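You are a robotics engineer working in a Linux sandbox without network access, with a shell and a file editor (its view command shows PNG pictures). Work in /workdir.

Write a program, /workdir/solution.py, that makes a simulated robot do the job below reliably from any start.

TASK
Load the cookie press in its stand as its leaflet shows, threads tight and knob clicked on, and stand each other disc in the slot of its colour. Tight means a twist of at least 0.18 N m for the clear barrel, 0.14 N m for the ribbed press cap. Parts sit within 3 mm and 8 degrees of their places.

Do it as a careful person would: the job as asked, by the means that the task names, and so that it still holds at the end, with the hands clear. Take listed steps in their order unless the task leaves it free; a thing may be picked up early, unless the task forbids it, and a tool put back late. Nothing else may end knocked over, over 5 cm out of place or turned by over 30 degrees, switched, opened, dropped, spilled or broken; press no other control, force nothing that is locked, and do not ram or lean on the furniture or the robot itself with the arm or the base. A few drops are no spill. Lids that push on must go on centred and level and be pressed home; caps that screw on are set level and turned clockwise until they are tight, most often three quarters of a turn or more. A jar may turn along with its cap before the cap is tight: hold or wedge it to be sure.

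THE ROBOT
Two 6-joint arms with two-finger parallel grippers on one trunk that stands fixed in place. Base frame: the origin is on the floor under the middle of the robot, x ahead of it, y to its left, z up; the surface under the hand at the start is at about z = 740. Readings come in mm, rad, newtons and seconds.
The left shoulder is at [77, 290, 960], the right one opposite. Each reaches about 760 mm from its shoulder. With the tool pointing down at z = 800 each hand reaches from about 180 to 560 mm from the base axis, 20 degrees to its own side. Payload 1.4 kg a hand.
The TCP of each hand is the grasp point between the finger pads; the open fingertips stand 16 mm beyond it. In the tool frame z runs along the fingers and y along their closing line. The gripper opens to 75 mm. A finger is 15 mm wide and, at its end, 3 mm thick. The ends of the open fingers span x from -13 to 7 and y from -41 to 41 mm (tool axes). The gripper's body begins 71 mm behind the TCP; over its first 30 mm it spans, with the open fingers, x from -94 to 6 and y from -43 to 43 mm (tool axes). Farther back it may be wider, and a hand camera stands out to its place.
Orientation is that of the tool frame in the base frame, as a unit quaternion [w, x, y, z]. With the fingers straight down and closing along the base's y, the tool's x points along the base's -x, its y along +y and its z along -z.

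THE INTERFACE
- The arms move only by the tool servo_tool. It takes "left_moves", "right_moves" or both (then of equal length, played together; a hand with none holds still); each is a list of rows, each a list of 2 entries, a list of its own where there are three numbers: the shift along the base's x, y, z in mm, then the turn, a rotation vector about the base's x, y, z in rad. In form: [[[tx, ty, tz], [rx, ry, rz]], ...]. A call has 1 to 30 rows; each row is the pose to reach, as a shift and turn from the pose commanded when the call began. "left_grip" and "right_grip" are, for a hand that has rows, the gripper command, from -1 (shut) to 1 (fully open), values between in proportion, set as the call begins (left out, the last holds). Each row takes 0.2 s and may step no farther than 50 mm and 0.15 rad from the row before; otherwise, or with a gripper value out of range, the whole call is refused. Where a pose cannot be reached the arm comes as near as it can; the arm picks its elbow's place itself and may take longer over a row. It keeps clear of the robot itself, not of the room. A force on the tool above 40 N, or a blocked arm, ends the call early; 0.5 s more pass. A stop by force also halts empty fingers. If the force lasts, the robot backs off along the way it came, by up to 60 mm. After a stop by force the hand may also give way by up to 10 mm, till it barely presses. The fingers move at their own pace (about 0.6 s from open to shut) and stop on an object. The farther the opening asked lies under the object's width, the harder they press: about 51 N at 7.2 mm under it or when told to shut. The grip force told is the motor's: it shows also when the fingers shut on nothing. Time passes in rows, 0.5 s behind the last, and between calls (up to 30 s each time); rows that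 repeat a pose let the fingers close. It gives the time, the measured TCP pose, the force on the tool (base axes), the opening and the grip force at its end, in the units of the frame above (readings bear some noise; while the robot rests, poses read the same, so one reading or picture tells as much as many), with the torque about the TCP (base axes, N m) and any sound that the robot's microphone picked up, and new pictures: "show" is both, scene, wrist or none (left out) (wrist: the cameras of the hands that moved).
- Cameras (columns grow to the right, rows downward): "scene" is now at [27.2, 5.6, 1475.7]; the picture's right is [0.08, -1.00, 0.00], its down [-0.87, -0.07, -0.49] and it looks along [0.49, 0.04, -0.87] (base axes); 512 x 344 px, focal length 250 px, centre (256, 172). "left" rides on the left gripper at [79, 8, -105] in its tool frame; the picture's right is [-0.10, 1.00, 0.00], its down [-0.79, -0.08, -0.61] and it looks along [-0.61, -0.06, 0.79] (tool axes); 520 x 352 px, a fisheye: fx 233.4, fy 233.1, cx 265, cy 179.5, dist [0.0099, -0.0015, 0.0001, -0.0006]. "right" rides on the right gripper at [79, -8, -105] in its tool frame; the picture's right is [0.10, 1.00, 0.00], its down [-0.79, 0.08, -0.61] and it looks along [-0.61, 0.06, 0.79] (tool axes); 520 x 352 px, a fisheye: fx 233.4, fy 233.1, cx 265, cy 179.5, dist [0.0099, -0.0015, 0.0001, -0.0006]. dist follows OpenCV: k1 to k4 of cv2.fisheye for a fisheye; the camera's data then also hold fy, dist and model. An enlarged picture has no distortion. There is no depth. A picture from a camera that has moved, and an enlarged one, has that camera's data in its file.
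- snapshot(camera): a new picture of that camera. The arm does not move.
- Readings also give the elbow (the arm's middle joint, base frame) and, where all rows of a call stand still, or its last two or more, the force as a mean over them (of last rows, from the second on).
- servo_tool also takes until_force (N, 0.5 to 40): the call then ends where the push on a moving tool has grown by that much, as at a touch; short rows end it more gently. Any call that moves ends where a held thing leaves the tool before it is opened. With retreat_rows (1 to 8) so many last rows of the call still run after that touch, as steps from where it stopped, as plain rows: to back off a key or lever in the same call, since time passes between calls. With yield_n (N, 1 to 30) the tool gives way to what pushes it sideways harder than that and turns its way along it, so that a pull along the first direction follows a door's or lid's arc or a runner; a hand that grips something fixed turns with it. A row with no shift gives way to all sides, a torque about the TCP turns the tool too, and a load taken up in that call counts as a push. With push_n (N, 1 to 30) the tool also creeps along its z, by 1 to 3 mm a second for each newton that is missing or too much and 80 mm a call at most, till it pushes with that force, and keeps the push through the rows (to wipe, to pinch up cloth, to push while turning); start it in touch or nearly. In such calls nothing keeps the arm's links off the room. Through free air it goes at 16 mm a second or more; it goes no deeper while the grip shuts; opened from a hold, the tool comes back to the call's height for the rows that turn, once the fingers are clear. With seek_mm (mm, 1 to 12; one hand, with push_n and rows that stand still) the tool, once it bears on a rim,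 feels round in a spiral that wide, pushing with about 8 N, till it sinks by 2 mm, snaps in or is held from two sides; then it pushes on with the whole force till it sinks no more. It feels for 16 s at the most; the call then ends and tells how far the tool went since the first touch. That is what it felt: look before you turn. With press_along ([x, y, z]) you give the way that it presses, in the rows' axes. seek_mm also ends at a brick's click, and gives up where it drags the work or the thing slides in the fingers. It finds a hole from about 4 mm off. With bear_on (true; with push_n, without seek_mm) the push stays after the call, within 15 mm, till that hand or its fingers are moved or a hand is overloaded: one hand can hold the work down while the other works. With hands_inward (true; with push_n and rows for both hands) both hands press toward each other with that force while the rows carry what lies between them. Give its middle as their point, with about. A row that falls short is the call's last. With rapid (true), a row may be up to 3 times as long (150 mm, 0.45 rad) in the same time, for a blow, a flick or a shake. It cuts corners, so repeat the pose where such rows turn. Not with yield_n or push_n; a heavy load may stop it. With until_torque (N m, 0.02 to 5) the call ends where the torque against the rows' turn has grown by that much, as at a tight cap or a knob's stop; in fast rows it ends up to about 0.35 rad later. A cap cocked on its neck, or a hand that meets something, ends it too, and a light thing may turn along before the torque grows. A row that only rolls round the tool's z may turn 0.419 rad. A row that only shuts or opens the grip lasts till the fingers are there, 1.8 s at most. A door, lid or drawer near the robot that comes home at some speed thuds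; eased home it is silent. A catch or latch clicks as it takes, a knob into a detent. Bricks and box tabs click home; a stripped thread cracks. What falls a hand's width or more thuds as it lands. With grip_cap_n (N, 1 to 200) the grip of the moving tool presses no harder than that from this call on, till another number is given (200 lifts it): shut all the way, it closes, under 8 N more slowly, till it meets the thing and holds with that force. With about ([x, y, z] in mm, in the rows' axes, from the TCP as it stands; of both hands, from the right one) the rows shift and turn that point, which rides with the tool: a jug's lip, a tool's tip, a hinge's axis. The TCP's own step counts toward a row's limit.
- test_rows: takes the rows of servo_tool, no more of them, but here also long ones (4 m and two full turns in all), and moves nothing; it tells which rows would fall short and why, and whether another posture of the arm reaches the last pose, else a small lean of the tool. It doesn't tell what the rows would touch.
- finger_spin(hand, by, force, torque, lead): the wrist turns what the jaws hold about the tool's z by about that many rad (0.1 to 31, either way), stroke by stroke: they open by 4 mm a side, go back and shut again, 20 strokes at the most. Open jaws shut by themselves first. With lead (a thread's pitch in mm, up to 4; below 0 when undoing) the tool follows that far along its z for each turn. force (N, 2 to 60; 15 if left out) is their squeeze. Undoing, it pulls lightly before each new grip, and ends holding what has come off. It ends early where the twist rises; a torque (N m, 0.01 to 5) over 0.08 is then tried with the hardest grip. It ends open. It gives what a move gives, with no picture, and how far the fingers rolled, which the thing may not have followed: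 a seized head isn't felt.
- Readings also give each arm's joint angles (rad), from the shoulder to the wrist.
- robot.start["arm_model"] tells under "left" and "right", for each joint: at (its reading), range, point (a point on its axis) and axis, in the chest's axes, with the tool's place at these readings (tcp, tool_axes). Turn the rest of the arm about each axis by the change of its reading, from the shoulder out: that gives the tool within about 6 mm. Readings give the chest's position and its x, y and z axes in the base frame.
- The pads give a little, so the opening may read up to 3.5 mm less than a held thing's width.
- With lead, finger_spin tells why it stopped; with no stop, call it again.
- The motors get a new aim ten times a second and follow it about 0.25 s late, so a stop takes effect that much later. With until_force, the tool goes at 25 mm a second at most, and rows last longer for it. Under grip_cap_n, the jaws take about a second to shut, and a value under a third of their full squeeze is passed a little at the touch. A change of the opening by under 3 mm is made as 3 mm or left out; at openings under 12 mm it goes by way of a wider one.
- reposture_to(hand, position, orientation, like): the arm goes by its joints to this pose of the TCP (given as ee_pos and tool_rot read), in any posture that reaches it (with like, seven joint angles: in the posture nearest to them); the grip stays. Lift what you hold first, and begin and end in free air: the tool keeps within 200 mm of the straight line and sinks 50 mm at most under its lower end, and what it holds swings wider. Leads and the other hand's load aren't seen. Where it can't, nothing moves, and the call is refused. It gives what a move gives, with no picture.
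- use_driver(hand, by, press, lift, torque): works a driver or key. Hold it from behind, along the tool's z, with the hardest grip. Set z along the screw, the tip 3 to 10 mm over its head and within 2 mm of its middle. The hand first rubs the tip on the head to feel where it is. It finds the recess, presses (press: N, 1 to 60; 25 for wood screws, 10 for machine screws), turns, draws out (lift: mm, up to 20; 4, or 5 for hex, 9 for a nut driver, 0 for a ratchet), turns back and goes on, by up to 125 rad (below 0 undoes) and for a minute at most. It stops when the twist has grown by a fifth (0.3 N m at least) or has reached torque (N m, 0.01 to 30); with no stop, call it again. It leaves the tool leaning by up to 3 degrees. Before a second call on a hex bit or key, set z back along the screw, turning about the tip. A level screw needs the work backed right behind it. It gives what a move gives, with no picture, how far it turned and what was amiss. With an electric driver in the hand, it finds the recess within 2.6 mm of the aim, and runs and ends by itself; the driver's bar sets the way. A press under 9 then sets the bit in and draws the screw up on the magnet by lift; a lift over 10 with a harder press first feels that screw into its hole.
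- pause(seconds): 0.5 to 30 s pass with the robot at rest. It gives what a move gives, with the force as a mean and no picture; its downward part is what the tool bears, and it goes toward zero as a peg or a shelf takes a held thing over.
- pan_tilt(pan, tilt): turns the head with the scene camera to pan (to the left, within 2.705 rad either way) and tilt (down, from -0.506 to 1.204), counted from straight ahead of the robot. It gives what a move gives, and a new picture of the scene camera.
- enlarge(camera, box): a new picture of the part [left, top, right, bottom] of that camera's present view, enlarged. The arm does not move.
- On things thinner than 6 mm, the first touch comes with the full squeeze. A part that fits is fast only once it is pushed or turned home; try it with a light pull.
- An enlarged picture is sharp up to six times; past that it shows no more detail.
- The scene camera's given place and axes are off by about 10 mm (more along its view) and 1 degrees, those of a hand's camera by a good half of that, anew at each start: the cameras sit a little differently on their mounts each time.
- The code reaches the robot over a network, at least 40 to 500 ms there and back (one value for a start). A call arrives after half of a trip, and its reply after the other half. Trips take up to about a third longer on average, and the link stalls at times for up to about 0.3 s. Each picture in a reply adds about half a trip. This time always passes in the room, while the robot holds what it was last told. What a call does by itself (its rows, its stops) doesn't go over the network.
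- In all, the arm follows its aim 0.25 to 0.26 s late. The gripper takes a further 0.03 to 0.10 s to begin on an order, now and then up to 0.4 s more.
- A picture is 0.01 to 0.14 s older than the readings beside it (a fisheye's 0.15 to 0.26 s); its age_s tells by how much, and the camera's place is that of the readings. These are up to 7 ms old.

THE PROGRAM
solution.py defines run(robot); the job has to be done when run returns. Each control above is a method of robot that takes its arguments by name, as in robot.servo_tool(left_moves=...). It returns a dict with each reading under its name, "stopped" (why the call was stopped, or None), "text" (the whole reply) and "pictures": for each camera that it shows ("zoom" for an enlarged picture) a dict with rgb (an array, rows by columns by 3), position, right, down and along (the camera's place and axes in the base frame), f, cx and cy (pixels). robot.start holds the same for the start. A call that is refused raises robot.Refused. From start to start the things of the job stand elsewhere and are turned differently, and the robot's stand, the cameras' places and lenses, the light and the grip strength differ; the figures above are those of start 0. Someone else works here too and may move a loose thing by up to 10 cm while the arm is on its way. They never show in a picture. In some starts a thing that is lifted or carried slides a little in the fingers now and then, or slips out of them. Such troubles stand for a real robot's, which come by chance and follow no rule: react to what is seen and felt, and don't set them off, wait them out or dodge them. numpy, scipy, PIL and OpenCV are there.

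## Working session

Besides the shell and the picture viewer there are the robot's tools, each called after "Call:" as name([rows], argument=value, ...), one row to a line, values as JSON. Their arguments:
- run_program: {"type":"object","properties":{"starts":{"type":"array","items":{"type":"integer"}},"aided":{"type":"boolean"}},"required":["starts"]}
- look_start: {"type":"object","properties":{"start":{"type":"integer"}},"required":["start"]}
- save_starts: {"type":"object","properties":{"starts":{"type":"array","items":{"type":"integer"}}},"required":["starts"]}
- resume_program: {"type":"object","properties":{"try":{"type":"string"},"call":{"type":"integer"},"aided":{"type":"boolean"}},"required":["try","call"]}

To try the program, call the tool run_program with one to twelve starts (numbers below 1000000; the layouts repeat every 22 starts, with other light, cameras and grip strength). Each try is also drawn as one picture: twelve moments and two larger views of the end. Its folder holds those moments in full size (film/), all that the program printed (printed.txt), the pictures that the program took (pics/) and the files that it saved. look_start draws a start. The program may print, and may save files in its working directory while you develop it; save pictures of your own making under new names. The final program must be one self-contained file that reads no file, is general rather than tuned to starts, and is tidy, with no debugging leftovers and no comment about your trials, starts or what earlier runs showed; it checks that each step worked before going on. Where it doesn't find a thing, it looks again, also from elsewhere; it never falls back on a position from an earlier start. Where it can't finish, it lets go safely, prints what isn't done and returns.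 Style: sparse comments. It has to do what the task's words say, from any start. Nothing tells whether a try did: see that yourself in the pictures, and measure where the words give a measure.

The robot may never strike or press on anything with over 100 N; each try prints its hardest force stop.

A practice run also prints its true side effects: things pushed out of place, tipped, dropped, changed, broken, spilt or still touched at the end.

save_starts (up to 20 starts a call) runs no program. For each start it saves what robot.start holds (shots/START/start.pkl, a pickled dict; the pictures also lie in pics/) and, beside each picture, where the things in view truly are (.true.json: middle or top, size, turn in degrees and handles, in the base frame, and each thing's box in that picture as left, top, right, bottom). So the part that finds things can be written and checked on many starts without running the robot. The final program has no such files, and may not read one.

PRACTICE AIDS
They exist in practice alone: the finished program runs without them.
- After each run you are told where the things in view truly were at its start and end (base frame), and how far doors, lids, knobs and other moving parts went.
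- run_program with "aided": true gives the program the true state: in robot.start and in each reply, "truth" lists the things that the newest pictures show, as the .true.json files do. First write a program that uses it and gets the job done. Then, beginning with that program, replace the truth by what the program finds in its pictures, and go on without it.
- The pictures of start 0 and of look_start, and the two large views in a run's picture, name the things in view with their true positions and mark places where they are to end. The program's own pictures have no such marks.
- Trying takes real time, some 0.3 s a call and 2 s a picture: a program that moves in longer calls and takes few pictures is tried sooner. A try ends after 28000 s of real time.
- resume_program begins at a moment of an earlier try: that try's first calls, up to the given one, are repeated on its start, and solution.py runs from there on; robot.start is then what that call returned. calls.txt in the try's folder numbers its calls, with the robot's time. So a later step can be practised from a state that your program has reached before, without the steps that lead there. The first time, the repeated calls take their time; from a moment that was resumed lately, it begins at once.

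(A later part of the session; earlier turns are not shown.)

View /tmp/a.png

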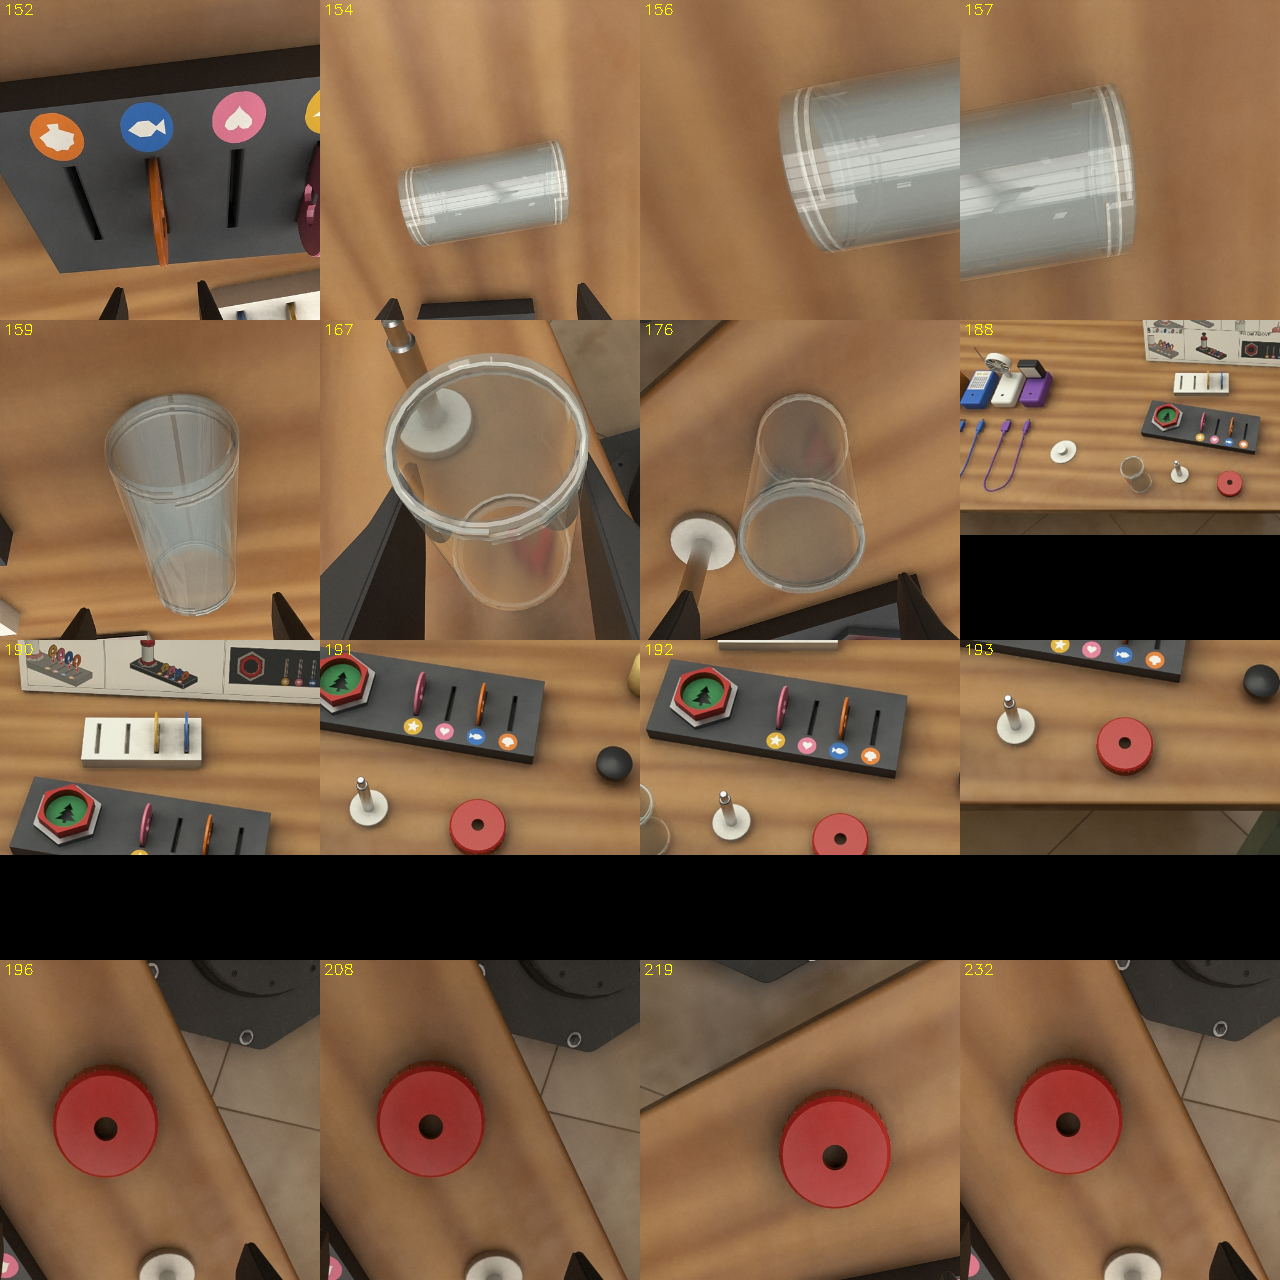

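```bash
cd /workdir; cat src/survey.py
```

```text
from world import *
from itertools import product
from scipy.optimize import linear_sum_assignment

# ranges of: warmth (0 grey, 1 as the table), pinkness, and brightness against the table
TONES = {
    'table': ((0.72, 1.45), (-0.16, 0.2), (-0.7, 0.35)),
    'slate': ((-0.7, 0.25), (-0.25, 0.3), (-2.5, -0.05)),
    'black': ((-0.7, 0.6), (-0.3, 0.4), (-3.5, -0.25)),
    'white': ((-0.5, 0.35), (-0.2, 0.2), (0.22, 1.2)),
    'paper': ((-0.5, 0.25), (-0.14, 0.18), (0.05, 1.2)),
    'milky': ((-0.5, 0.5), (-0.2, 0.2), (-0.15, 0.4)),
    'dough': ((0.45, 1.45), (-0.7, -0.27), (-0.3, 0.9)),
    'grey': ((-0.5, 0.65), (-0.25, 0.3), (-2.0, 1.2)),
    'red': ((0.5, 4), (0.62, 5), (-2.5, 0.3)),
    'green': ((-2, 0.5), (-5, -0.9), (-1, 0.9)),
    'pink': ((-0.6, 0.7), (0.4, 1.8), (-0.5, 0.7)),
    'blue': ((-6, -0.9), (-1.2, 0.8), (-1, 0.8)),
    'yellow': ((1.2, 4), (-2.2, -0.45), (-0.5, 0.9)),
    'orange': ((1.45, 4), (-0.3, 0.85), (-0.6, 0.6)),
}


def chroma(rgb):
    l = np.log(rgb + 8.0)
    return np.stack([l[..., 0] - l[..., 1], l[..., 2] - l[..., 1], l[..., 1]], -1)


def inside(view, uv):
    return (uv > 1).all(-1) & (uv < [view.w - 2, view.h - 2]).all(-1)


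class Palette:
    """Tells colours apart against those of the table and of white things, as one camera shows them."""

    def __init__(self, view, other=None):
        uv = view.px(lattice((250, -350, TABLE), (900, 350, TABLE), 6))
        seen = chroma(sample(smooth(view, 0.8), uv[inside(view, uv)]))
        self.table = np.median(seen[seen[:, 0] - seen[:, 1] > 0.4], 0)
        pale = seen[(seen[:, 2] > self.table[2] + 0.2) & (seen[:, 1] > self.table[1] + 0.15)]
        self.grey = np.median(pale, 0) if len(pale) > 20 else self.table + [-0.22, 0.27, 0.43]
        if other is not None:
            self.grey = self.table + other.grey - other.table

    def tones(self, rgb):
        c = chroma(rgb) - [*self.grey[:2], self.table[2]]
        a, b = (self.table - self.grey)[:2] / np.sum((self.table - self.grey)[:2]**2)
        return c @ np.array([[a, -b, 0], [b, a, 0], [0, 0, 1]])

    def share(self, tones, name):
        low, high = np.array(TONES[name]).T
        return np.clip(np.minimum(tones - low, high - tones) / (0.2, 0.1, 0.16) + 0.5, 0, 1).prod(-1).astype(np.float32)


def cylinder(r, z0, z1):
    return np.vstack([spokes(20) * r + z * UP for z in (z0, z1)])


def paint(view, T, pieces, corner=(0, 0), size=None):
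    """The pixels that convex pieces at T cover."""
    mask = np.zeros(size or (view.h, view.w), np.uint8)
    for piece in pieces:
        uv = ((view.px(apply(T, piece)) - corner) * 8).clip(-3e4, 3e4).astype(np.int32)
        cv2.fillConvexPoly(mask, cv2.convexHull(uv), 255, cv2.LINE_AA, 3)
    return mask.astype(np.float32) / 255


def grown(mask, pixels):
    return cv2.dilate(mask, cv2.getStructuringElement(cv2.MORPH_ELLIPSE, (2 * int(pixels) + 1,) * 2))


class Sheet:
    """One picture of the table, and what has been explained in it."""

    def __init__(self, view, palette):
        self.view, self.palette = view, palette
        self.tones = palette.tones(smooth(view, 0.6))
        self.wood = palette.share(self.tones, 'table')
        self.taken = np.zeros_like(self.wood)

    def scale(self, p):
        return self.view.f / np.linalg.norm(p - self.view.T[:3, 3])

    def claim(self, T, pieces, margin=2):
        self.taken = np.maximum(self.taken, grown(paint(self.view, T, pieces), margin * self.scale(T[:3, 3])))

    def oddness(self, T, pieces):
        """Where pieces of one colour lie in the picture, and how unlike that colour each pixel is."""
        area = paint(self.view, T, pieces)
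        usual = np.median(self.tones[area > 0.5], axis=0) if area.max() > 0.5 else 0
        return area, np.clip(np.linalg.norm((self.tones - usual) / (0.7, 0.45, 0.4), axis=-1) * 2 - 1.5, 0, 1).astype(np.float32)

    def spot(self, tone, pieces, rests, allowed, on_wood=True, stand=None):
        """Places where pieces in one of their resting poses cover a patch of the tone, with a score for each."""
        view, found = self.view, []
        share = self.palette.share(self.tones, tone)
        if stand is not None:
            area, odd = self.oddness(stand, [STAND])
            share = np.where(area > 0.1, odd * (1 - self.wood) if tone in ('black', 'milky', 'grey') else share, share)
        share = share * (1 - self.taken)
        ground = (self.wood if on_wood else 1 - share) * (1 - self.taken) + 0.6 * self.taken - share
        points = np.vstack(pieces)
        middle = (points.min(0) + points.max(0)) / 2
        size = np.ptp(points, axis=0).max()
        gap = np.ones((1 + 2 * int(size * self.scale([450, 0, TABLE]) / 45),) * 2)
        patches = cv2.morphologyEx((share > 0.5).astype(np.uint8), cv2.MORPH_CLOSE, gap)
        _, _, stats, centres = cv2.connectedComponentsWithStats(patches)
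        for box, uv in zip(stats[1:], centres[1:]):
            k = self.scale(view.hit(uv, TABLE))
            if box[4] < 0.02 * (size * k)**2 or not allowed(view.hit(uv, TABLE), max(box[2:4]) / k / 2):
                continue
            for rest in rests:
                anchor = apply(rest, middle)
                T, reach = pose(view.hit(uv, anchor[2]) - anchor) @ rest, max(box[2:4]) // 2 + 3
                for _ in range(3):
                    at = view.px(apply(T, middle))
                    half = int(min(np.abs(view.px(apply(T, points)) - at).max() + 9 * k + 2, 400))
                    corner = at.round() - half
                    body = paint(view, T, pieces, corner, (2 * half + 1,) * 2)
                    band = grown(body, max(6 * k, 2)) - grown(body, 1)
                    crop = [cv2.getRectSubPix(cv2.copyMakeBorder(m, 1, 1, 1, 1, cv2.BORDER_CONSTANT, value=0),
                                              (2 * (half + reach) + 1,) * 2, tuple(at.round() + 1))
                            for m in (share + 0.5 * self.taken, ground)]
                    score = sum(w * cv2.matchTemplate(c, m / (m.sum() + 1e-6), cv2.TM_CCORR)
                                for w, c, m in zip((0.65, 0.35), crop, (body, band)))
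                    _, best, _, step = cv2.minMaxLoc(score)
                    T = pose(view.hit(at + step - reach, anchor[2]) - anchor) @ rest
                    if best < 0.25 or np.abs(np.array(step) - reach).max() < 3:
                        break
                    reach = reach // 3 + 2
                if allowed(apply(T, middle), 0):
                    found.append((best, T, view))
        return found


def turned(rest, step, span=360):
    return [pose(TABLE * UP, rz(np.radians(a))) @ rest for a in range(0, span, step)]


LEAFLET = np.array([[0, -210, 0], [0, 210, 0], [152, 210, 260], [152, -210, 260]], float)
HOLDER = box((-72, 72), (-32, 32), (0, 18))
STAND = box((-140, 140), (-48, 48), (0, DECK))
RING_WALL = [np.vstack([hexagon(flats, z)[[i - 1, i]] for flats in (56.5, 42) for z in (0, 21)]) for i in range(6)]

# for each part: its tone, the pieces that show it, and the ways it can rest on the table
LOOKS = {
    'press cap': ('red', [cylinder(29, 0, 16)], turned(pose(), 360)),
    'nozzle ring': ('red', RING_WALL, turned(pose(), 15, 60)),
    'tree disc': ('green', [cylinder(24, 0, 3)], turned(pose(18 * UP), 360)),
    'palm knob': ('black', [cylinder(19, 14, 25), cylinder(11.6, 0, 14)], turned(pose(), 360)),
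    'dough log': ('dough', [cylinder(19, 0, 50)], turned(pose(), 360)),
    'clear barrel': ('milky', [cylinder(24, 0, 95)], turned(pose(24 * UP, ry(np.pi / 2)), 12, 180) + turned(pose(), 360)),
    'piston': ('white', [cylinder(20, 0, 6.6)], turned(pose(), 360)),
    **{name: (tone, [cylinder(24, 0, 3)], []) for name, tone in zip(SPARES, ('yellow', 'pink', 'blue', 'orange'))},
}


def leaflet_shape():
    s = Shape()
    a, b, c, d = LEAFLET
    s.fixed = [line(a, b, [-1, 0, -1], COOL, 40), line(c, d, [1, 0, 1], BRIGHT, 10, 0.2)]
    for foot, top, k in ((a, d, -1), (b, c, 1)):
        knee = 0.7 * foot + 0.3 * top
        s.fixed += [line(foot, knee, [0, k, 0], COOL, 12), line(knee, top, [0, k, 0], BRIGHT, 8, 0.3)]
    return s


def holder_shape():
    s = Shape()
    box_sides(s, rectangle(72, 32), 0, 18, BLUE, 14, weight=0.7)
    s.solids = [prism(rectangle(71, 31), 0.4, 17.6)]
    s.fixed = [outline(rectangle(2.6, 23, (x, 0)) + 18 * UP, DARK, 5, 0.5)[np.r_[2, 5:10, 12, 15:20]] for x in POCKETS]
    return s


FINE = (6, 4, 2.5, 1.5, 1, 0.6)


def best_of(found, shape, prior, keep=4, reaches=(6, 4, 2.5, 2, 1.5), trust=0.4, leaning=False):
    """Fits the likeliest places to the edges in the picture; gives the score and the pose of the best."""
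    results, free = [], np.array([1, 1, leaning, leaning, leaning, 1])
    for score, T, view in sorted(found, key=lambda f: -f[0])[:keep]:
        if score > 0.35:
            fix = refine(shape, [view], T, prior, reaches=reaches)
            results.append((score + trust * fix.support, nudge(T, between(T, fix.T) * free * (fix.support > 0.3))))
    return max(results, key=lambda r: r[0], default=(0.0, None))


HUES = {name: spokes(1, np.radians(angle))[0, :2] for name, angle in zip(SPARES, (-25, 70, 180, 12))}


def hue_of(palette, view, points, weaker=65):
    """The strongest colour among these points, as warmth and pinkness."""
    uv = view.px(points)
    ok = inside(view, uv)
    if ok.sum() < 0.5 * len(uv):
        return np.zeros(2)
    tones = palette.tones(sample(smooth(view, 0.6), uv[ok]))[:, :2]
    strength = np.linalg.norm(tones, axis=1)
    return tones[strength >= np.percentile(strength, weaker)].mean(0)


def pair_up(names, hues):
    """Which of the hues belongs to each of the named discs."""
    wanted, hues = np.array([HUES[n] for n in names]), np.array(hues)
    rows, columns = linear_sum_assignment(-wanted @ (hues / np.maximum(np.linalg.norm(hues, axis=1, keepdims=True), 0.5)).T)
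    return {names[r]: c for r, c in zip(rows, columns)}


def rim_hue(palette, view, T):
    """The colour of a disc that stands at T: atop its face or, seen edge on, at its near rim with the stand behind it."""
    eye, rim = apply(inv(T), view.T[:3, 3]), spokes(90) * 23
    if abs(eye[2]) > 0.45 * np.linalg.norm(eye):
        return hue_of(palette, view, apply(T, 0.86 * rim[rim @ T[2, :3] > 15] + 1.5 * UP), 30)
    rim = rim[(np.abs(rim @ T[2, :3] + 2) < 7) & (rim @ np.cross(T[2, :3], UP) * (eye @ np.cross(T[2, :3], UP)) > 0)]
    return hue_of(palette, view, apply(T, np.vstack([rim + z * UP for z in np.arange(-2.5, 6, 0.5)])), 85)


def dough_in_barrel(palette, view, seat, expected):
    """Through the wall, the dough shows warm at its top and hides the green disc at its foot."""
    face = np.vstack([spokes(16) * r for r in (5, 10, 14)])
    foot, top = (hue_of(palette, view, apply(seat, face + z * UP), 0) for z in (0, 50))
    return foot[1] > top[1] - 0.13 and (expected or top[0] > 0.3)


def disc_on_ring(palette, view, seat, blocks):
    """The pose that best explains the tree disc's outline: its seat, leaning in the ring, or on top of the ring."""
    def overlap(S):
        body = apply(S, cylinder(24, 0, 3))
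        shown = paint(small, seat, [body]) * bore
        if body[:, 2].max() > 14:
            shown = np.maximum(shown, paint(small, seat, [body[body[:, 2] > 14]]))
        return (np.minimum(shown, green) * clear).sum() / ((np.maximum(shown, green) * clear).sum() + 1)

    small = view.reduced(min(1.5 * np.linalg.norm(view.T[:3, 3] - seat[:3, 3]) / view.f, 1))
    bore = paint(small, seat, [cylinder(24.6, 14.5, 14.5)])
    clear = ~hidden(small.hit(np.indices((small.w, small.h)).T, seat[2, 3] + 14.5).reshape(-1, 3), small.T[:3, 3], blocks)
    clear = clear.reshape(bore.shape)
    green = (palette.share(palette.tones(smooth(small, 0.6)), 'green') > 0.4) * paint(small, seat, [cylinder(58, 0, 24)])
    pixels = np.argwhere(cv2.morphologyEx(green, cv2.MORPH_OPEN, np.ones((2, 2))) > 0.5)[:, ::-1].astype(np.int32)
    if len(pixels) < 20:
        return None
    green = cv2.fillConvexPoly(0 * green, cv2.convexHull(pixels), 1)
    leaning = [pose(R=rz(a)) @ pose((min(6 * t, 4.3), 0, min(24 * t, 11)), ry(-t)) @ pose(-1.5 * UP)
               for a in np.radians(range(0, 360, 15)) for t in np.radians([24, 30, 36, 42, 48])]
    on_top = [pose(p) for p in lattice((-30, -30, 14.5), (30, 30, 14.5), 3) if 5 < np.hypot(*p[:2]) < 31]
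    best = max(leaning + on_top, key=overlap)
    if overlap(pose()) > max(overlap(best) - 0.1, 0.3):
        return seat
    return seat @ best if overlap(best) > 0.45 else None


def suits(name, hue):
    return hue @ HUES[name] > max(0.75 * np.linalg.norm(hue), 0.4)


def in_area(p, margin):
    return 150 - margin < p[0] < 850 + margin and -560 - margin < p[1] < 560 + margin


class Survey:
    """Reads the head camera's pictures into the world."""

    def __init__(self, robot, world):
        self.robot, self.world, self.belief = robot, world, world.belief
        self.stand_shape, self.holder_shape = stand_shape(), holder_shape()
        self.pictures = self.sheets = self.claims = self.palette = self.bystanders = None

    def shoot(self, pan):
        wide = self.robot.pan_tilt(pan=pan, tilt=1.03)['pictures']['scene']
        view = View(wide)
        self.pictures = [wide]
        for sides in ((-60, 480), (-480, 60)):
            uv = view.px(box((180, 780), sides, (TABLE, TABLE + 30)))
            low, high = np.maximum(uv.min(0), 0), np.minimum(uv.max(0), [view.w, view.h])
            self.pictures.append(self.robot.enlarge(camera='scene', box=np.r_[low, high].round().tolist())['pictures']['zoom'])

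    def camera(self, x=None):
        return nudge(View(self.pictures[0]).T, (self.belief.x if x is None else x)[Belief.HEAD])

    def read(self, *held):
        views = [View(p, self.camera()) for p in self.pictures]
        self.palette = self.palette or Palette(views[0])
        self.sheets, self.claims = [Sheet(v, self.palette) for v in views], []
        self.find_leaflet()
        self.find_table()
        if not self.find_stand():
            return False
        self.find_holder()
        parts = [p for p in map(self.world.parts.get, LOOKS) if p not in held]
        self.fill_pockets([p for p in parts if not p.astray], self.hue_at)
        for part in sorted(parts, key=lambda p: p.astray):
            if part not in self.world.pockets.values():
                self.find_part(part)
        self.fill_pockets([p for p in parts if p.T is None and not p.disowned], self.hue_at)
        self.find_clutter()
        return True

    def claim(self, T, pieces, margin=2, owner=None):
        self.claims.append((T, pieces, margin, owner))
        for sheet in self.sheets:
            sheet.claim(T, pieces, margin)

    def close_up(self, points):
        uv = self.sheets[0].view.px(points)
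        half = np.maximum(np.ptp(uv, axis=0).max() / 2 + 8, 30) * np.array([1.5, 1])
        middle = np.clip((uv.min(0) + uv.max(0)) / 2, half, self.pictures[0]['rgb'].shape[1::-1] - half)
        reply = self.robot.enlarge(camera='scene', box=np.r_[middle - half, middle + half].round().tolist())
        return View(reply['pictures']['zoom'], self.camera())

    def spots(self, tone, pieces, rests):
        return [f for sheet in self.sheets[1:] for f in sheet.spot(tone, pieces, rests, self.on_table)]

    def on_table(self, p, margin):
        return in_area(p, margin) and cv2.pointPolygonTest(self.world.table, tuple(p[:2]), True) > -margin - 5

    def find_leaflet(self):
        rests = [pose(TABLE * UP, rz(a)) for a in np.arange(-0.3, 0.31, 0.1)]
        found = self.sheets[0].spot('paper', [LEAFLET], rests, lambda p, m: 400 < p[0] < 1500 and abs(p[1]) < 700, False)
        score, T = best_of(found, leaflet_shape(), spread(25, 2, 1.5, 8), reaches=(60, 40, 25, 14, 9, 6))
        if score > 0.6:
            board = np.array([(-6 + 152 * a, y, 262 * a) for a in np.linspace(0, 1, 22) for y in np.linspace(-215, 215, 30)])
            self.world.fixtures['leaflet'] = apply(T, board)
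            self.claim(T, [LEAFLET], 5, 'leaflet')

    def find_table(self):
        sheet = self.sheets[0]
        wood = (sheet.wood > 0.5) & (sheet.tones[..., 2] > -0.28)
        wood = cv2.morphologyEx(wood.astype(np.uint8), cv2.MORPH_OPEN, np.ones((3, 3)))
        _, labels = cv2.connectedComponents(wood)
        uv = sheet.view.px(lattice((280, -300, TABLE), (600, 300, TABLE), 20)).astype(int)
        hits = np.bincount(labels[uv[:, 1], uv[:, 0]], minlength=labels.max() + 1)
        P = sheet.view.hit(np.argwhere((hits[labels] > 4) & (labels > 0))[:, ::-1], TABLE)
        self.world.table = cv2.convexHull(P[(P[:, 0] < 1100) & (np.abs(P[:, 1]) < 900), :2].astype(np.float32))

    def find_stand(self):
        wide = self.sheets[0]
        found = sorted(wide.spot('slate', [STAND], turned(pose(), 10, 180), self.on_table), key=lambda f: -f[0])[:2]
        views = [s.view for s in self.sheets[1:]]
        placed_parts = [s for p in self.world.parts.values() if p.seat is not None for s in placed(p.T, [p.planes])]
        unsure = spread(15, 20, 1, 6) if self.belief.stand0 is None else spread(8, 2, 0.3, 6)
        fixes = [refine(self.stand_shape, views, T @ pose(R=rz(a)), unsure, placed_parts, (9, 9, 6, 4, 2.5, 2, 1.5))
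                 for score, T, _ in found if score > 0.45 for a in (0, np.pi)]
        best = max(fixes, key=lambda f: f.count, default=None)
        if best is None or best.support < 0.3:
            return False
        if self.belief.stand0 is None or np.linalg.norm(between(self.belief.stand(), best.T) * [1, 1, 0, 0, 0, 150]) > 9:
            self.belief.reset_stand(level(best.T))
            prior, update = self.belief.sight(self.camera, self.belief.stand, np.zeros((6, 6)))
            update(refine(self.stand_shape, views, best.T, prior, placed_parts, (2.5, 2, 1.5), self.belief.stand()))
            for sheet in self.sheets:
                sheet.view.T = self.camera()
        stand = self.belief.stand()
        self.world.settle()
        for part in self.world.parts.values():
            if part.seat is not None:
                self.claim(part.T, [part.body], 3, part.name)
        self.claim(stand, [cylinder(38, 0, 30) + SOCKET * [1, 1, 0]], 3)
        for sheet in self.sheets:
            sheet.claim(stand, [STAND], 3)
        if not self.world.slots:
            hues = [max((hue_of(self.palette, v, apply(stand, spokes(16) * 8 + [x, -36, DECK])) for v in views),
                        key=np.linalg.norm) for x in SLOTS]
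            self.world.slots = pair_up(list(HUES), hues)
        return True

    def find_holder(self):
        world = self.world
        score, T = best_of(self.spots('white', [HOLDER], turned(pose(), 10, 180)), self.holder_shape, spread(5, 1, 0.3, 6))
        if score > 0.65 and world.holder is None:
            world.holder = level(T)
        elif score > 0.65:
            T = level(T if T[:3, 0] @ world.holder[:3, 0] > 0 else T @ pose(R=rz(np.pi)))
            x, y, _, _, _, turn = np.abs(between(pose(), inv(world.holder) @ T))
            moved = (x > 45 or y > 12 or turn > 0.12) and (np.hypot(x, y) < 120 or score > 0.85)
            if moved or not world.holder_seen_close:
                world.holder = T
        if world.holder is not None:
            self.claim(world.holder, [HOLDER, box((-57, 57), (-22, 22), (18, 53))], 6, 'holder')

    def hue_at(self, T):
        face = np.vstack([spokes(24) * r + 1.5 * UP for r in (15, 20, 23)])
        return max((hue_of(self.palette, s.view, apply(T, face[face[:, 0] < -4])) for s in self.sheets[1:]), key=np.linalg.norm)

    def fill_pockets(self, parts, hue_at):
        """Looks for the loose discs among these parts in the holder's free pockets."""
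        world = self.world
        lost = [p.name for p in parts if p.name in HUES and world.loose(p) and world.holder is not None]
        free = [k for k in range(4) if k not in world.pockets and lost]
        hues = [hue_at(world.holder @ pocket(k)) for k in free]
        for name, i in pair_up(lost, hues).items() if lost else ():
            if suits(name, hues[i]):
                world.pockets[free[i]] = world.parts[name]
        world.settle()

    def find_part(self, part):
        tone, pieces, rests = LOOKS[part.name]
        if part.seat is None and part.astray:
            self.seek(part, [s.view for s in self.sheets], self.close_up, self.palette)
        elif part.seat is None:
            score, T = best_of(self.spots(tone, pieces, rests), part.shape, spread(5, 1, 0.3, 6))
            part.found_at(T if score > 0.6 else None)
        if part.T is not None:
            self.claim(part.T, pieces + [cylinder(7, 0, part.height)], 3, part.name)

    def stray_spots(self, part, view, palette, leans, step, allowed):
        """Rough places for a part at these leans, on whatever may bear it."""
        tone, pieces, _ = LOOKS[part.name]
        if part.name == 'piston':
            tone, pieces = 'grey', pieces + [cylinder(6, 7, 67)]
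        sheet = Sheet(view.reduced(min(1.5 * (view.T[2, 3] - TABLE) / view.f, 1)), palette)
        for T, claimed, margin, owner in self.claims:
            if owner != part.name and not (owner == 'holder' and part.name in HUES and part.disowned):
                sheet.claim(T, claimed, margin)
        rests = [pose((TABLE + z) * UP) @ part.resting(lean, yaw) for z in (0, 20) for lean in leans
                 for yaw in range(0, 360 if lean % 180 else 1 + 59 * (len(part.likes) == 6), step)]
        found = []
        for score, T, _ in sheet.spot(tone, pieces, rests, allowed, False, self.belief.stand()):
            low, centre = apply(T, part.body)[:, 2].min(), part.centre(T)
            under = [self.world.ground(centre[None], margin)[0] for margin in (-6, 6)]
            if under[0] - 5 < low < under[1] + 5:
                sight = centre - view.T[:3, 3]
                found.append((score, pose((under[int(low > TABLE + 5)] - low) / sight[2] * sight) @ T, view))
        return found

    def stray_poses(self, part, view, palette, centre):
        """The poses, each with a score, in which a close picture may show a part near this point."""
        def near(p, margin):
            return np.linalg.norm(p - centre) < 70 + margin

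        found, results = self.stray_spots(part, view, palette, part.rests, 15, near), []
        for rest in {tuple(f[1][2, 2:].round(1)) for f in found}:
            alike = [f for f in found if tuple(f[1][2, 2:].round(1)) == rest]
            results.append(best_of(alike, part.shape, spread(5, 2, 3, 8), 6, FINE, 0.8))
        if max((r[0] for r in results), default=0) < 1.25:
            found = self.stray_spots(part, view, palette, range(20, 91 if part.either_way else 170, 20), 24, near)
            score, T = best_of(found, part.shape, spread(5, 3, 10, 10), 12, FINE, 0.8, True)
            results.append((score - 0.12, T))
        return [r for r in results if r[1] is not None]

    def seek(self, part, views, close_up, palette):
        """Looks closely for a part that may lie any way up."""
        rough = [f for view in views for f in self.stray_spots(part, view, palette, part.rests, 30, self.on_table)
                 if f[0] > 0.42 and not (self.bystanders and self.stood_there(part, f[1]))]
        results = []
        for _ in range(4):
            if rough and max((r[0] for r in results), default=0) < 1.25:
                T = max(rough, key=lambda f: f[0])[1]
                rough = [f for f in rough if np.linalg.norm(part.centre(f[1]) - part.centre(T)) > 45]
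                results += self.stray_poses(part, close_up(apply(T, part.body)), palette, part.centre(T))
        score, T = max(results, key=lambda r: r[0], default=(0, None))
        part.results = results
        needed = {'clear barrel': 0.8, 'dough log': 0.95}.get(part.name, 1.0) - 0.08 * min(part.hunts, 2)
        part.found_at(T if score > needed else None)
        part.rivals = [S for s, S in results if s > max(score - 0.22, 0.5) and S is not T
                       and np.linalg.norm(part.centre(S) - part.centre(T)) < 45]

    def note_bystanders(self, other):
        """With all parts accounted for, marks what might later be mistaken for each: bulky things, and cords of its colour."""
        wide = self.sheets[0]
        leaflet = sum(paint(wide.view, T, pieces) for T, pieces, _, owner in self.claims if owner == 'leaflet')
        masks = {name: cv2.erode(other, np.ones((3, 3))) + leaflet > 0.6 for name in LOOKS}
        for sheet, name in product(self.sheets[1:], ('tree disc', *HUES)):
            alike = self.palette.share(sheet.tones, LOOKS[name][0]) * (1 - sheet.taken)
            uv = wide.view.px(sheet.view.hit(np.argwhere(grown(alike, 2) > 0.5)[:, ::-1], TABLE)).round().astype(int)
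            masks[name][tuple(uv[inside(wide.view, uv)].T[::-1])] = True
        self.bystanders = wide.view, masks

    def stood_there(self, part, T):
        view, masks = self.bystanders
        return sample(masks[part.name].astype(np.float32), view.px(part.centre(T)[None])).item() > 0.5

    def find_clutter(self):
        """Whatever else stands on the table, as high as its outline in the picture allows."""
        low = []
        self.world.track_rest()
        if self.world.rest is not None:
            self.claim(self.world.rest, [cylinder(30, 0, 18)], 4)
            low.append(apply(self.world.rest, np.vstack([shell(30, 0, 3), shell(12, 3, 15)])))
        coaster = [cylinder(34, 0, 4)]
        for score, T, _ in self.spots('white', coaster, turned(pose(), 360)):
            if score > 0.65:
                self.claim(T, coaster, 4)
                low.append(apply(T, shell(34, 0, 4)))
        sheet = self.sheets[0]
        other = cv2.blur(((sheet.wood < 0.3) & (sheet.taken < 0.3)).astype(np.float32), (2, 2))
        if self.bystanders is None and all(p.T is not None for p in self.world.parts.values()):
            self.note_bystanders(other)
        ground = lattice((210, -600, TABLE), (900, 700, TABLE), 9)
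        ground = ground[[cv2.pointPolygonTest(self.world.table, tuple(p[:2]), True) > 14 for p in ground]]
        columns = ground[:, None] + np.arange(1, 150, 9)[:, None] * UP
        filled = np.cumprod(sample(other, sheet.view.px(columns))[..., 0] > 0.6, axis=1).astype(bool)
        self.world.fixtures['clutter'] = np.vstack([columns[filled]] + low)


def thread_scores(view, T):
    """How well the barrel's end at the origin of T shows a thread that starts 1.5 or 3 mm in, for each angle of that start."""
    eye = apply(inv(T), view.T[:3, 3])
    a, z = np.arctan2(eye[1], eye[0]) + np.radians(np.arange(-50, 51, 2)), np.arange(-6, 18, 0.1)[:, None]
    wall = np.stack(np.broadcast_arrays(24 * np.cos(a), 24 * np.sin(a), z), -1)
    strip = sample(smooth(view, 1.0, True), view.px(apply(T, wall)))
    step = np.median(np.linalg.norm(strip[6:106] - strip[:100], axis=2), axis=1)
    rim = np.argmax(step > 0.5 * step.max())
    rim += step[rim:rim + 6].argmax() + 3
    blue = strip[..., 2]
    lines = np.tanh((blue - np.maximum(np.roll(blue, 13, 0), np.roll(blue, -13, 0))) / 12)
    helix = rim + ((a / (2 * np.pi) - np.arange(60)[:, None] / 60) % 1 * 30).round().astype(int)
    return [np.max([(lines[helix + k, np.arange(len(a))] + lines[helix + k + 30, np.arange(len(a))]).mean(1)
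                    for k in (gap - 3, gap, gap + 3)], axis=0) for gap in (15, 30)]


def uprightness(part, foot_view, top_view):
    """Above zero if the barrel's ends are as its pose has them: the thread starts farther from the rim at the top."""
    right = wrong = 0
    for T in swivelled(part.T, part.centre(), range(-4, 5)):
        foot = thread_scores(foot_view, T)
        top = np.roll(np.flip(thread_scores(top_view, T @ part.flip), 1), 1, 1)
        right, wrong = max(right, (foot[0] + top[1]).max()), max(wrong, (foot[1] + top[0]).max())
    return right - wrong
```

```bash
cd /workdir; cat dev/sol_main.py; cat dev/devjob.py; cat dev/env; cat dev/bundle.py | head -40; sed -n 1,200p src/fit.py
```

```text
import sys;sys.path[:0]=['/workdir/src','/workdir/dev']
from devjob import *
def run(robot):
    j,resumed=make(robot)
    try:
        if not resumed: j.start()
        j.work()
        j.note('DONE')
    except Exception as e:
        j.note('CRASH',repr(e));print(traceback.format_exc()[-400:] if not isinstance(e,Trouble) else e);j.give_up()
import sys;sys.path[:0]=['/workdir/src','/workdir/dev']
from job import *
from rec import Rec
from bundle import crop
import pickle,glob,os,time,traceback
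from PIL import Image
def fmt(w):
    if isinstance(w,np.ndarray) and w.shape==(6,): return '[%.1f %.1f %.1f|%.1f %.1f %.1f]'%(*w[:3],*np.degrees(w[3:]))
    if isinstance(w,np.ndarray): return str(w.round(1).tolist())
    if isinstance(w,(float,np.floating)): return '%.2f'%w
    return str(w)[:330]
SKIP={'trim','either_way','results','claims','rests','lag','radius','height','robot','belief','world','survey','arms','parts','shape','grips','points','body','planes','cover','likes','stand_shape','holder_shape','sheets','load','reply','lens','log','k','force','stand_points','lodgers','pockets','taken','flip'}
class Dev(Job):
    def __init__(s,robot):
        super().__init__(robot);s.log=open('notes.txt','w');s.k=0;os.makedirs('fits',exist_ok=True)
    def note(s,*w,fix=None,shape=None,view=None,blocks=(),was=None,prior=None,arm=None):
        t=f'{s.robot.n:3d} {s.robot.time:5.0f} '+' '.join(map(fmt,w))
        if fix is not None:
            t+=f' sup {fix.support:.2f}/{fix.count} '+fmt(between(was,fix.T));s.k+=1
            Image.fromarray(crop(view,shape,fix.T,blocks)).save(f'fits/{s.robot.n:03d}_{s.k}_{w[0].replace(" ","_")}.jpg',quality=88)
            with open('fits.pkl','ab') as f: pickle.dump((s.robot.n,w[0],{k:v for k,v in view.__dict__.items() if k!='blurred'},fix.T,was,blocks,dict(prior=prior,cov=fix.cov,support=fix.support,x=s.belief.x.copy(),arm=arm and {k:np.copy(getattr(arm,k)) for k in('side','q','way','bend','mount','width','command')})),f)
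        print(t,file=s.log,flush=True)
    def objects(s): return [s,s.belief,s.world,s.survey,*s.arms,*s.world.parts.values()]
    def save(s,label):
        st=[{k:v for k,v in o.__dict__.items() if k not in SKIP} for o in s.objects()]
        loads=[a.load and (a.load[0].name,a.load[1],a.load[0].grips.index(s.taken.grip),s.taken.like) for a in s.arms]
        pickle.dump((st,loads,s.robot.n,[{k:p.name for k,p in d.items()} for d in (s.world.lodgers,s.world.pockets)]),open(f'state_{s.robot.n:03d}_{s.robot.time:.1f}.pkl','wb'));s.note('== save',label)
    def restore(s,f):
        data,loads,n,lodgers=pickle.load(open(f,'rb'))
        for o,d in zip(s.objects(),data): o.__dict__.update({k:v for k,v in d.items() if k not in SKIP})
        if getattr(s.survey,'rest',None) is not None and s.world.rest is None: s.world.rest=s.survey.rest
        for a,l in zip(s.arms,loads):
            a.load=l and (s.world.parts[l[0]],l[1])
            if l: s.taken=Option(0,a,a.load[0].grips[l[2]],l[3])
        s.world.lodgers,s.world.pockets=({k:s.world.parts[p] for k,p in d.items()} for d in lodgers)
        s.robot.n=n;s.note('restored',f)
def make(robot,cls=None,state=None):
    """A job for a fresh start, or for a resumed one."""
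    r=Rec(robot);t=robot.start['time_s']
    if t==0: return (cls or Dev)(r),False
    st=os.getcwd().split('start')[-1]
    fs=[f for f in glob.glob(f'/workdir/runs/*_start{st}/state_*.pkl') if -.1<t-float(f[:-4].split('_')[-1])<25]
    now=robot.start
    fs=[f for f in sorted(fs,key=lambda f:(float(f[:-4].split('_')[-1]),f)) if np.abs(pickle.load(open(f,'rb'))[0][4]['read'][:3,3]-now['left_ee_pos']).max()<3]
    first=[d for d in sorted(glob.glob(f'/workdir/runs/*_start{st}/log.pkl')) if os.path.getsize(d)>1e5 and pickle.load(open(d,'rb'))[2]['time_s']==0][-1]
    r.start=pickle.load(open(first,'rb'))[2]
    j=(cls or Dev)(r);j.restore(state or fs[-1])
    for a in j.arms: a.take(now)
    return j,True
def offline(run,n=None):
    """The job as saved in a run, at the last save up to call n."""
    from rec import load
    d=glob.glob('/workdir/runs/'+run)[-1];log=load(d)
    class R: start=log[0][2];n=0;time=0
    cwd=os.getcwd();os.makedirs('/tmp/off',exist_ok=True);os.chdir('/tmp/off');j=Dev(R)
    j.restore([f for f in sorted(glob.glob(d+'/state_*')) if n is None or int(f.split('_')[-2])<=n][-1]);os.chdir(cwd)
    return j,log
import sys;sys.path[:0]=['/workdir/src','/workdir/dev']
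from fit import *
from scipy.optimize import least_squares
np.set_printoptions(precision=2,suppress=True,linewidth=200,sign=' ')
class Idx:
    def __init__(s,sh): s.sh=sh;s.solids=sh.solids
    def edges(s,eye):
        E=s.sh.edges(eye);return np.hstack([E,np.arange(len(E))[:,None]])
def bundle(make,p,free,obs,reaches=(2,1.2,.8,.5,.4),prior=None):
    """obs: dicts with views (list), T, B."""
    p=dict(p)
    for reach in reaches:
        cache={}
        rows=[];rs=[];ws=[];sc=[];n=len(free)+6*len(obs)
        for j,o in enumerate(obs):
            for v in o['views']:
                a=getattr(v,'args',())
                if a not in cache: cache[a]=make(*a,**p),[make(*a,**{**p,k:p[k]+.02}) for k in free]
                sh,ds=cache[a]
                T=o['T'];E,uv,nn=visible(Idx(sh),v,T,o['B'])
                if len(E)<4: continue
                P=apply(T,E[:,:3]);pm=v.f/np.median(np.linalg.norm(P-v.T[:3,3],axis=1));w=max(reach*pm,1.6)
                off,st=match(v,E,uv,nn,w)
                G=np.stack([((v.px(P+.1*a)-uv)*nn).sum(1)*10 for a in np.eye(3)],1)
                J=np.zeros((len(E),n));J[:,len(free)+6*j:][:,:6]=np.hstack([G,np.cross(P-T[:3,3],G)])
                eye=apply(inv(T),v.T[:3,3]);ix=E[:,13].astype(int)
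                for k,d in enumerate(ds): J[:,k]=((apply(T,d.edges(eye)[ix,:3])-P)*G).sum(1)/.02
                rows.append(J);rs.append(off);ws.append(E[:,12]*np.clip((st-3)/12,0,1));sc.append(np.full(len(E),w*.3))
        J,r,w,sc=map(np.concatenate,(rows,rs,ws,sc));x=np.zeros(n)
        I0=np.diag([.3]*len(free)+list(prior if prior is not None else [1e-3,1e-3,1e-3,10,10,10])*len(obs));x0=np.r_[np.zeros(len(free)),np.concatenate([between(o['T'],o.get('T0',o['T'])) for o in obs])]
        for _ in range(8):
            e=(r-J@x)/sc;k=w/(1+e*e)**2/sc**2;H=J.T@(J*k[:,None])+I0;x=np.linalg.solve(H,J.T@(k*r)+I0@x0)
        for k,nm in enumerate(free): p[nm]+=x[k]
        for j,o in enumerate(obs): o['T']=nudge(o['T'],x[len(free)+6*j:][:6])
    sd=np.sqrt(np.diag(np.linalg.inv(H)))
    print(' '.join(f'{k}={p[k]:.2f}({sd[i]:.2f})' for i,k in enumerate(free)),'inl',((abs(e)<1.5)&(w>.2)).mean().round(2),'mad px',np.median(abs(e*sc)).round(3))
    return p

import inspect
def defaults(f): return {k:v.default for k,v in inspect.signature(f).parameters.items() if v.default is not inspect._empty}
from cam import *
from scipy.spatial import ConvexHull, cKDTree

# colour directions in which the inner side of an edge stands out
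BRIGHT = np.array([1, 1, 1]) / 1.7
DARK = -BRIGHT
RED = np.array([1, -2, 1]) / 2.0
GREEN = -RED
WARM = np.array([1, 0, -1]) / 1.2
COOL = -WARM
ANY = np.zeros(3)


def edge(P, along, out, colour, weight=1.0):
    """Rows of: point, tangent, outward direction, colour direction, weight."""
    P = np.atleast_2d(P)
    return np.hstack([P] + [np.broadcast_to(np.asarray(a, float), (len(P), k))
                            for a, k in ((along, 3), (out, 3), (colour, 3), (weight, 1))])


def line(a, b, out, colour, n=8, weight=1.0):
    a, b = np.asarray(a, float), np.asarray(b, float)
    t = np.linspace(0.08, 0.92, n)[:, None]
    return edge(a + t * (b - a), (b - a) / np.linalg.norm(b - a), out, colour, weight)


def outline(corners, colour, n=8, weight=1.0):
    c = np.asarray(corners, float)
    return np.vstack([line(a, b, np.cross(b - a, UP) / np.linalg.norm(b - a), colour, n, weight)
                      for a, b in zip(c, np.roll(c, -1, 0))])


def spokes(n, start=0.0):
    a = start + np.arange(n) * 2 * np.pi / n
    return np.stack([np.cos(a), np.sin(a), 0 * a], 1)


def circle(r, z, colour, n=48, at=(0, 0), weight=1.0):
    u = spokes(n)
    return edge(r * u + [*at, z], np.cross(UP, u), u, colour, weight)


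def hexagon(flats, z, at=(0, 0)):
    return spokes(6, np.pi / 6) * flats / np.sqrt(3) + [*at, z]


def flanks(r, z0, z1, eye, colour, n):
    """The two outlines of an upright cylinder as seen from eye."""
    d = max(np.hypot(*eye[:2]), r * 1.001)
    rows = []
    for s in (-1, 1):
        u = spokes(1, np.arctan2(eye[1], eye[0]) + s * np.arccos(r / d))[0]
        rows.append(line(r * u + z0 * UP, r * u + z1 * UP, u, colour, n))
    return np.vstack(rows)


def moved(T, E):
    R = T[:3, :3]
    return np.hstack([apply(T, E[:, :3]), E[:, 3:6] @ R.T, E[:, 6:9] @ R.T, E[:, 9:]])


def solid(points):
    return np.unique(ConvexHull(points).equations.round(5), axis=0)


def prism(corners, z0, z1):
    return solid(np.array([[c[0], c[1], z] for c in corners for z in (z0, z1)]))


def drum(r, z0, z1):
    return prism(spokes(20) * r, z0, z1)


def placed(T, solids):
    return [s @ inv(T) for s in solids]


def hidden(P, eye, solids):
    out = np.zeros(len(P), bool)
    for s in solids:
        a = s[:, :3] @ eye + s[:, 3]
        b = (P - eye) @ s[:, :3].T
        t = -a / np.where(np.abs(b) < 1e-9, 1e-9, b)
        enter = np.where(b < 0, t, 0).max(1)
        leave = np.where(b >= 0, t, 1).min(1)
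        out |= np.maximum(enter, 0) < np.minimum(leave, 1)
    return out


def in_picture(view, T, E, blocks):
    """The edges of a part at T that the view can see, with their pixels and pixel normals."""
    eye = view.T[:3, 3]
    C = inv(view.T) @ T
    Pc = apply(C, E[:, :3])
    uv = view.lens(Pc)
    ok = (uv > 3).all(1) & (uv < [view.w - 4, view.h - 4]).all(1) & (Pc[:, 2] > 0.5 * np.linalg.norm(Pc, axis=1))
    ok[ok] = ~hidden(apply(T, E[ok, :3]), eye, blocks)
    E, Pc, uv = E[ok], Pc[ok], uv[ok]
    d = view.lens(Pc + 0.2 * E[:, 3:6] @ C[:3, :3].T) - uv
    n = np.stack([d[:, 1], -d[:, 0]], 1) / (np.linalg.norm(d, axis=1, keepdims=True) + 1e-9)
    n *= np.sign(((view.lens(Pc + 0.2 * E[:, 6:9] @ C[:3, :3].T) - uv) * n).sum(1, keepdims=True) + 1e-12)
    return E, uv, n


def smooth(view, sigma, evened=False):
    """The blurred picture; evened, an edge in the shade counts nearly as much as in the light."""
    key = round(sigma, 1), evened
    store = view.__dict__.setdefault('blurred', {})
    if key not in store:
        image = cv2.GaussianBlur(view.rgb.astype(np.float32), (0, 0), key[0])
        store[key] = 22 * np.sqrt(image + 6) if evened else image
    return store[key]


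def sample(image, uv):
    flat = uv.reshape(-1, 2).astype(np.float32)
    pad = -len(flat) % 256
    grid = np.vstack([flat, np.zeros((pad, 2), np.float32)]).reshape(-1, 256, 2)
    got = cv2.remap(image, grid, None, cv2.INTER_LINEAR, borderMode=cv2.BORDER_REPLICATE)
    return got.reshape(len(flat) + pad, -1)[:len(flat)].reshape(*uv.shape[:-1], -1)


def contrast(step, colour):
    """How well a colour step, inside less outside, suits each edge."""
    free = ~colour.any(-1)
    return np.where(free, np.linalg.norm(step, axis=-1) * 0.7, (step * colour).sum(-1))


def match(view, E, uv, n, reach):
    """Offset in pixels along each normal to the likeliest edge, and that edge's strength."""
    half = 3 if view.f > 600 else 2
    s = np.arange(-2 * np.ceil(reach) - half - 1, 2 * np.ceil(reach) + half + 2) / 2
    profile = sample(smooth(view, 0.3 * half if reach < 6 else 1.2, True), uv[:, None] + s[:, None] * n[:, None])
    g = contrast(profile[:, :-2 * half] - profile[:, 2 * half:], E[:, None, 9:12])
    s = s[half:-half]
    peak = (g[:, 1:-1] >= g[:, :-2]) & (g[:, 1:-1] > g[:, 2:])
    merit = np.where(peak, np.sqrt(np.maximum(g[:, 1:-1], 0)) * np.exp(-(s[1:-1] / reach)**2), 0)
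    k = merit.argmax(1) + 1
    a, b, c = (g[np.arange(len(g)), k + j] for j in (-1, 0, 1))
    shift = np.clip(0.5 * (a - c) / np.minimum(a - 2 * b + c, -1e-6), -1, 1)
    return s[k] + 0.5 * shift, np.where(merit.max(1) > 0, b, 0)


def nudge(T, x):
    """T shifted by x[:3] and turned by x[3:] about its own origin, both in the outer frame."""
    return pose(T[:3, 3] + x[:3], rot(x[3:]) @ T[:3, :3])


def between(A, B):
    return np.r_[B[:3, 3] - A[:3, 3], rotvec(B[:3, :3] @ A[:3, :3].T)]


def spread(xy, z, tilt, yaw):
    return np.diag(np.array([xy, xy, z, *np.radians([tilt, tilt, yaw])])**2)


class Fix:
    """A fitted pose with its covariance, and the share and number of the edge points that bear it out."""

    def __init__(self, T, cov, support=0.0, count=0):
        self.T, self.cov, self.support, self.count = T, cov, support, count


def visible(shape, view, T, blocks):
    eye = apply(inv(T), view.T[:3, 3])
    E = shape.edges(eye)
    E = E[E[:, 12] > 0]
    return in_picture(view, T, E[~hidden(E[:, :3], eye, shape.solids)], blocks)


def refine(shape, views, T, prior, blocks=(), reaches=(4, 2.5, 1.5, 1.0, 0.6, 0.6), guess=None, plain=False):
    """Fits a part's edges to pictures. reaches are search widths in mm; prior is the covariance about guess."""
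    guess = T if guess is None else guess
    info0 = np.linalg.inv(prior)
    fix = Fix(T, prior)
    for reach in reaches:
        J, r, w, scale = [], [], [], []
        for v in views:
            E, uv, n = visible(shape, v, T, blocks)
            if len(E) < 4:
                continue
            P = apply(T, E[:, :3])
            per_mm = v.f / np.median(np.linalg.norm(P - v.T[:3, 3], axis=1))
            width = max(reach * per_mm, 1.6)
            if reach < 0.7 or plain:
                E[:, 9:12] = ANY
            off, strength = match(v, E, uv, n, width)
            G = np.stack([((v.px(P + 0.1 * a) - uv) * n).sum(1) * 10 for a in np.eye(3)], 1)
            J.append(np.hstack([G, np.cross(P - T[:3, 3], G)]))
            r.append(off)
            w.append(E[:, 12] * np.clip((strength - 3) / 12, 0, 1))
            scale.append(np.full(len(E), width * 0.3))
        if not J:
            return fix
        J, r, w, scale = map(np.concatenate, (J, r, w, scale))
        x = np.zeros(6)
        for _ in range(6):
            e = (r - J @ x) / scale
            k = w / (1 + e * e)**2 / scale**2 * 0.25
            info = J.T @ (J * k[:, None]) + info0
```

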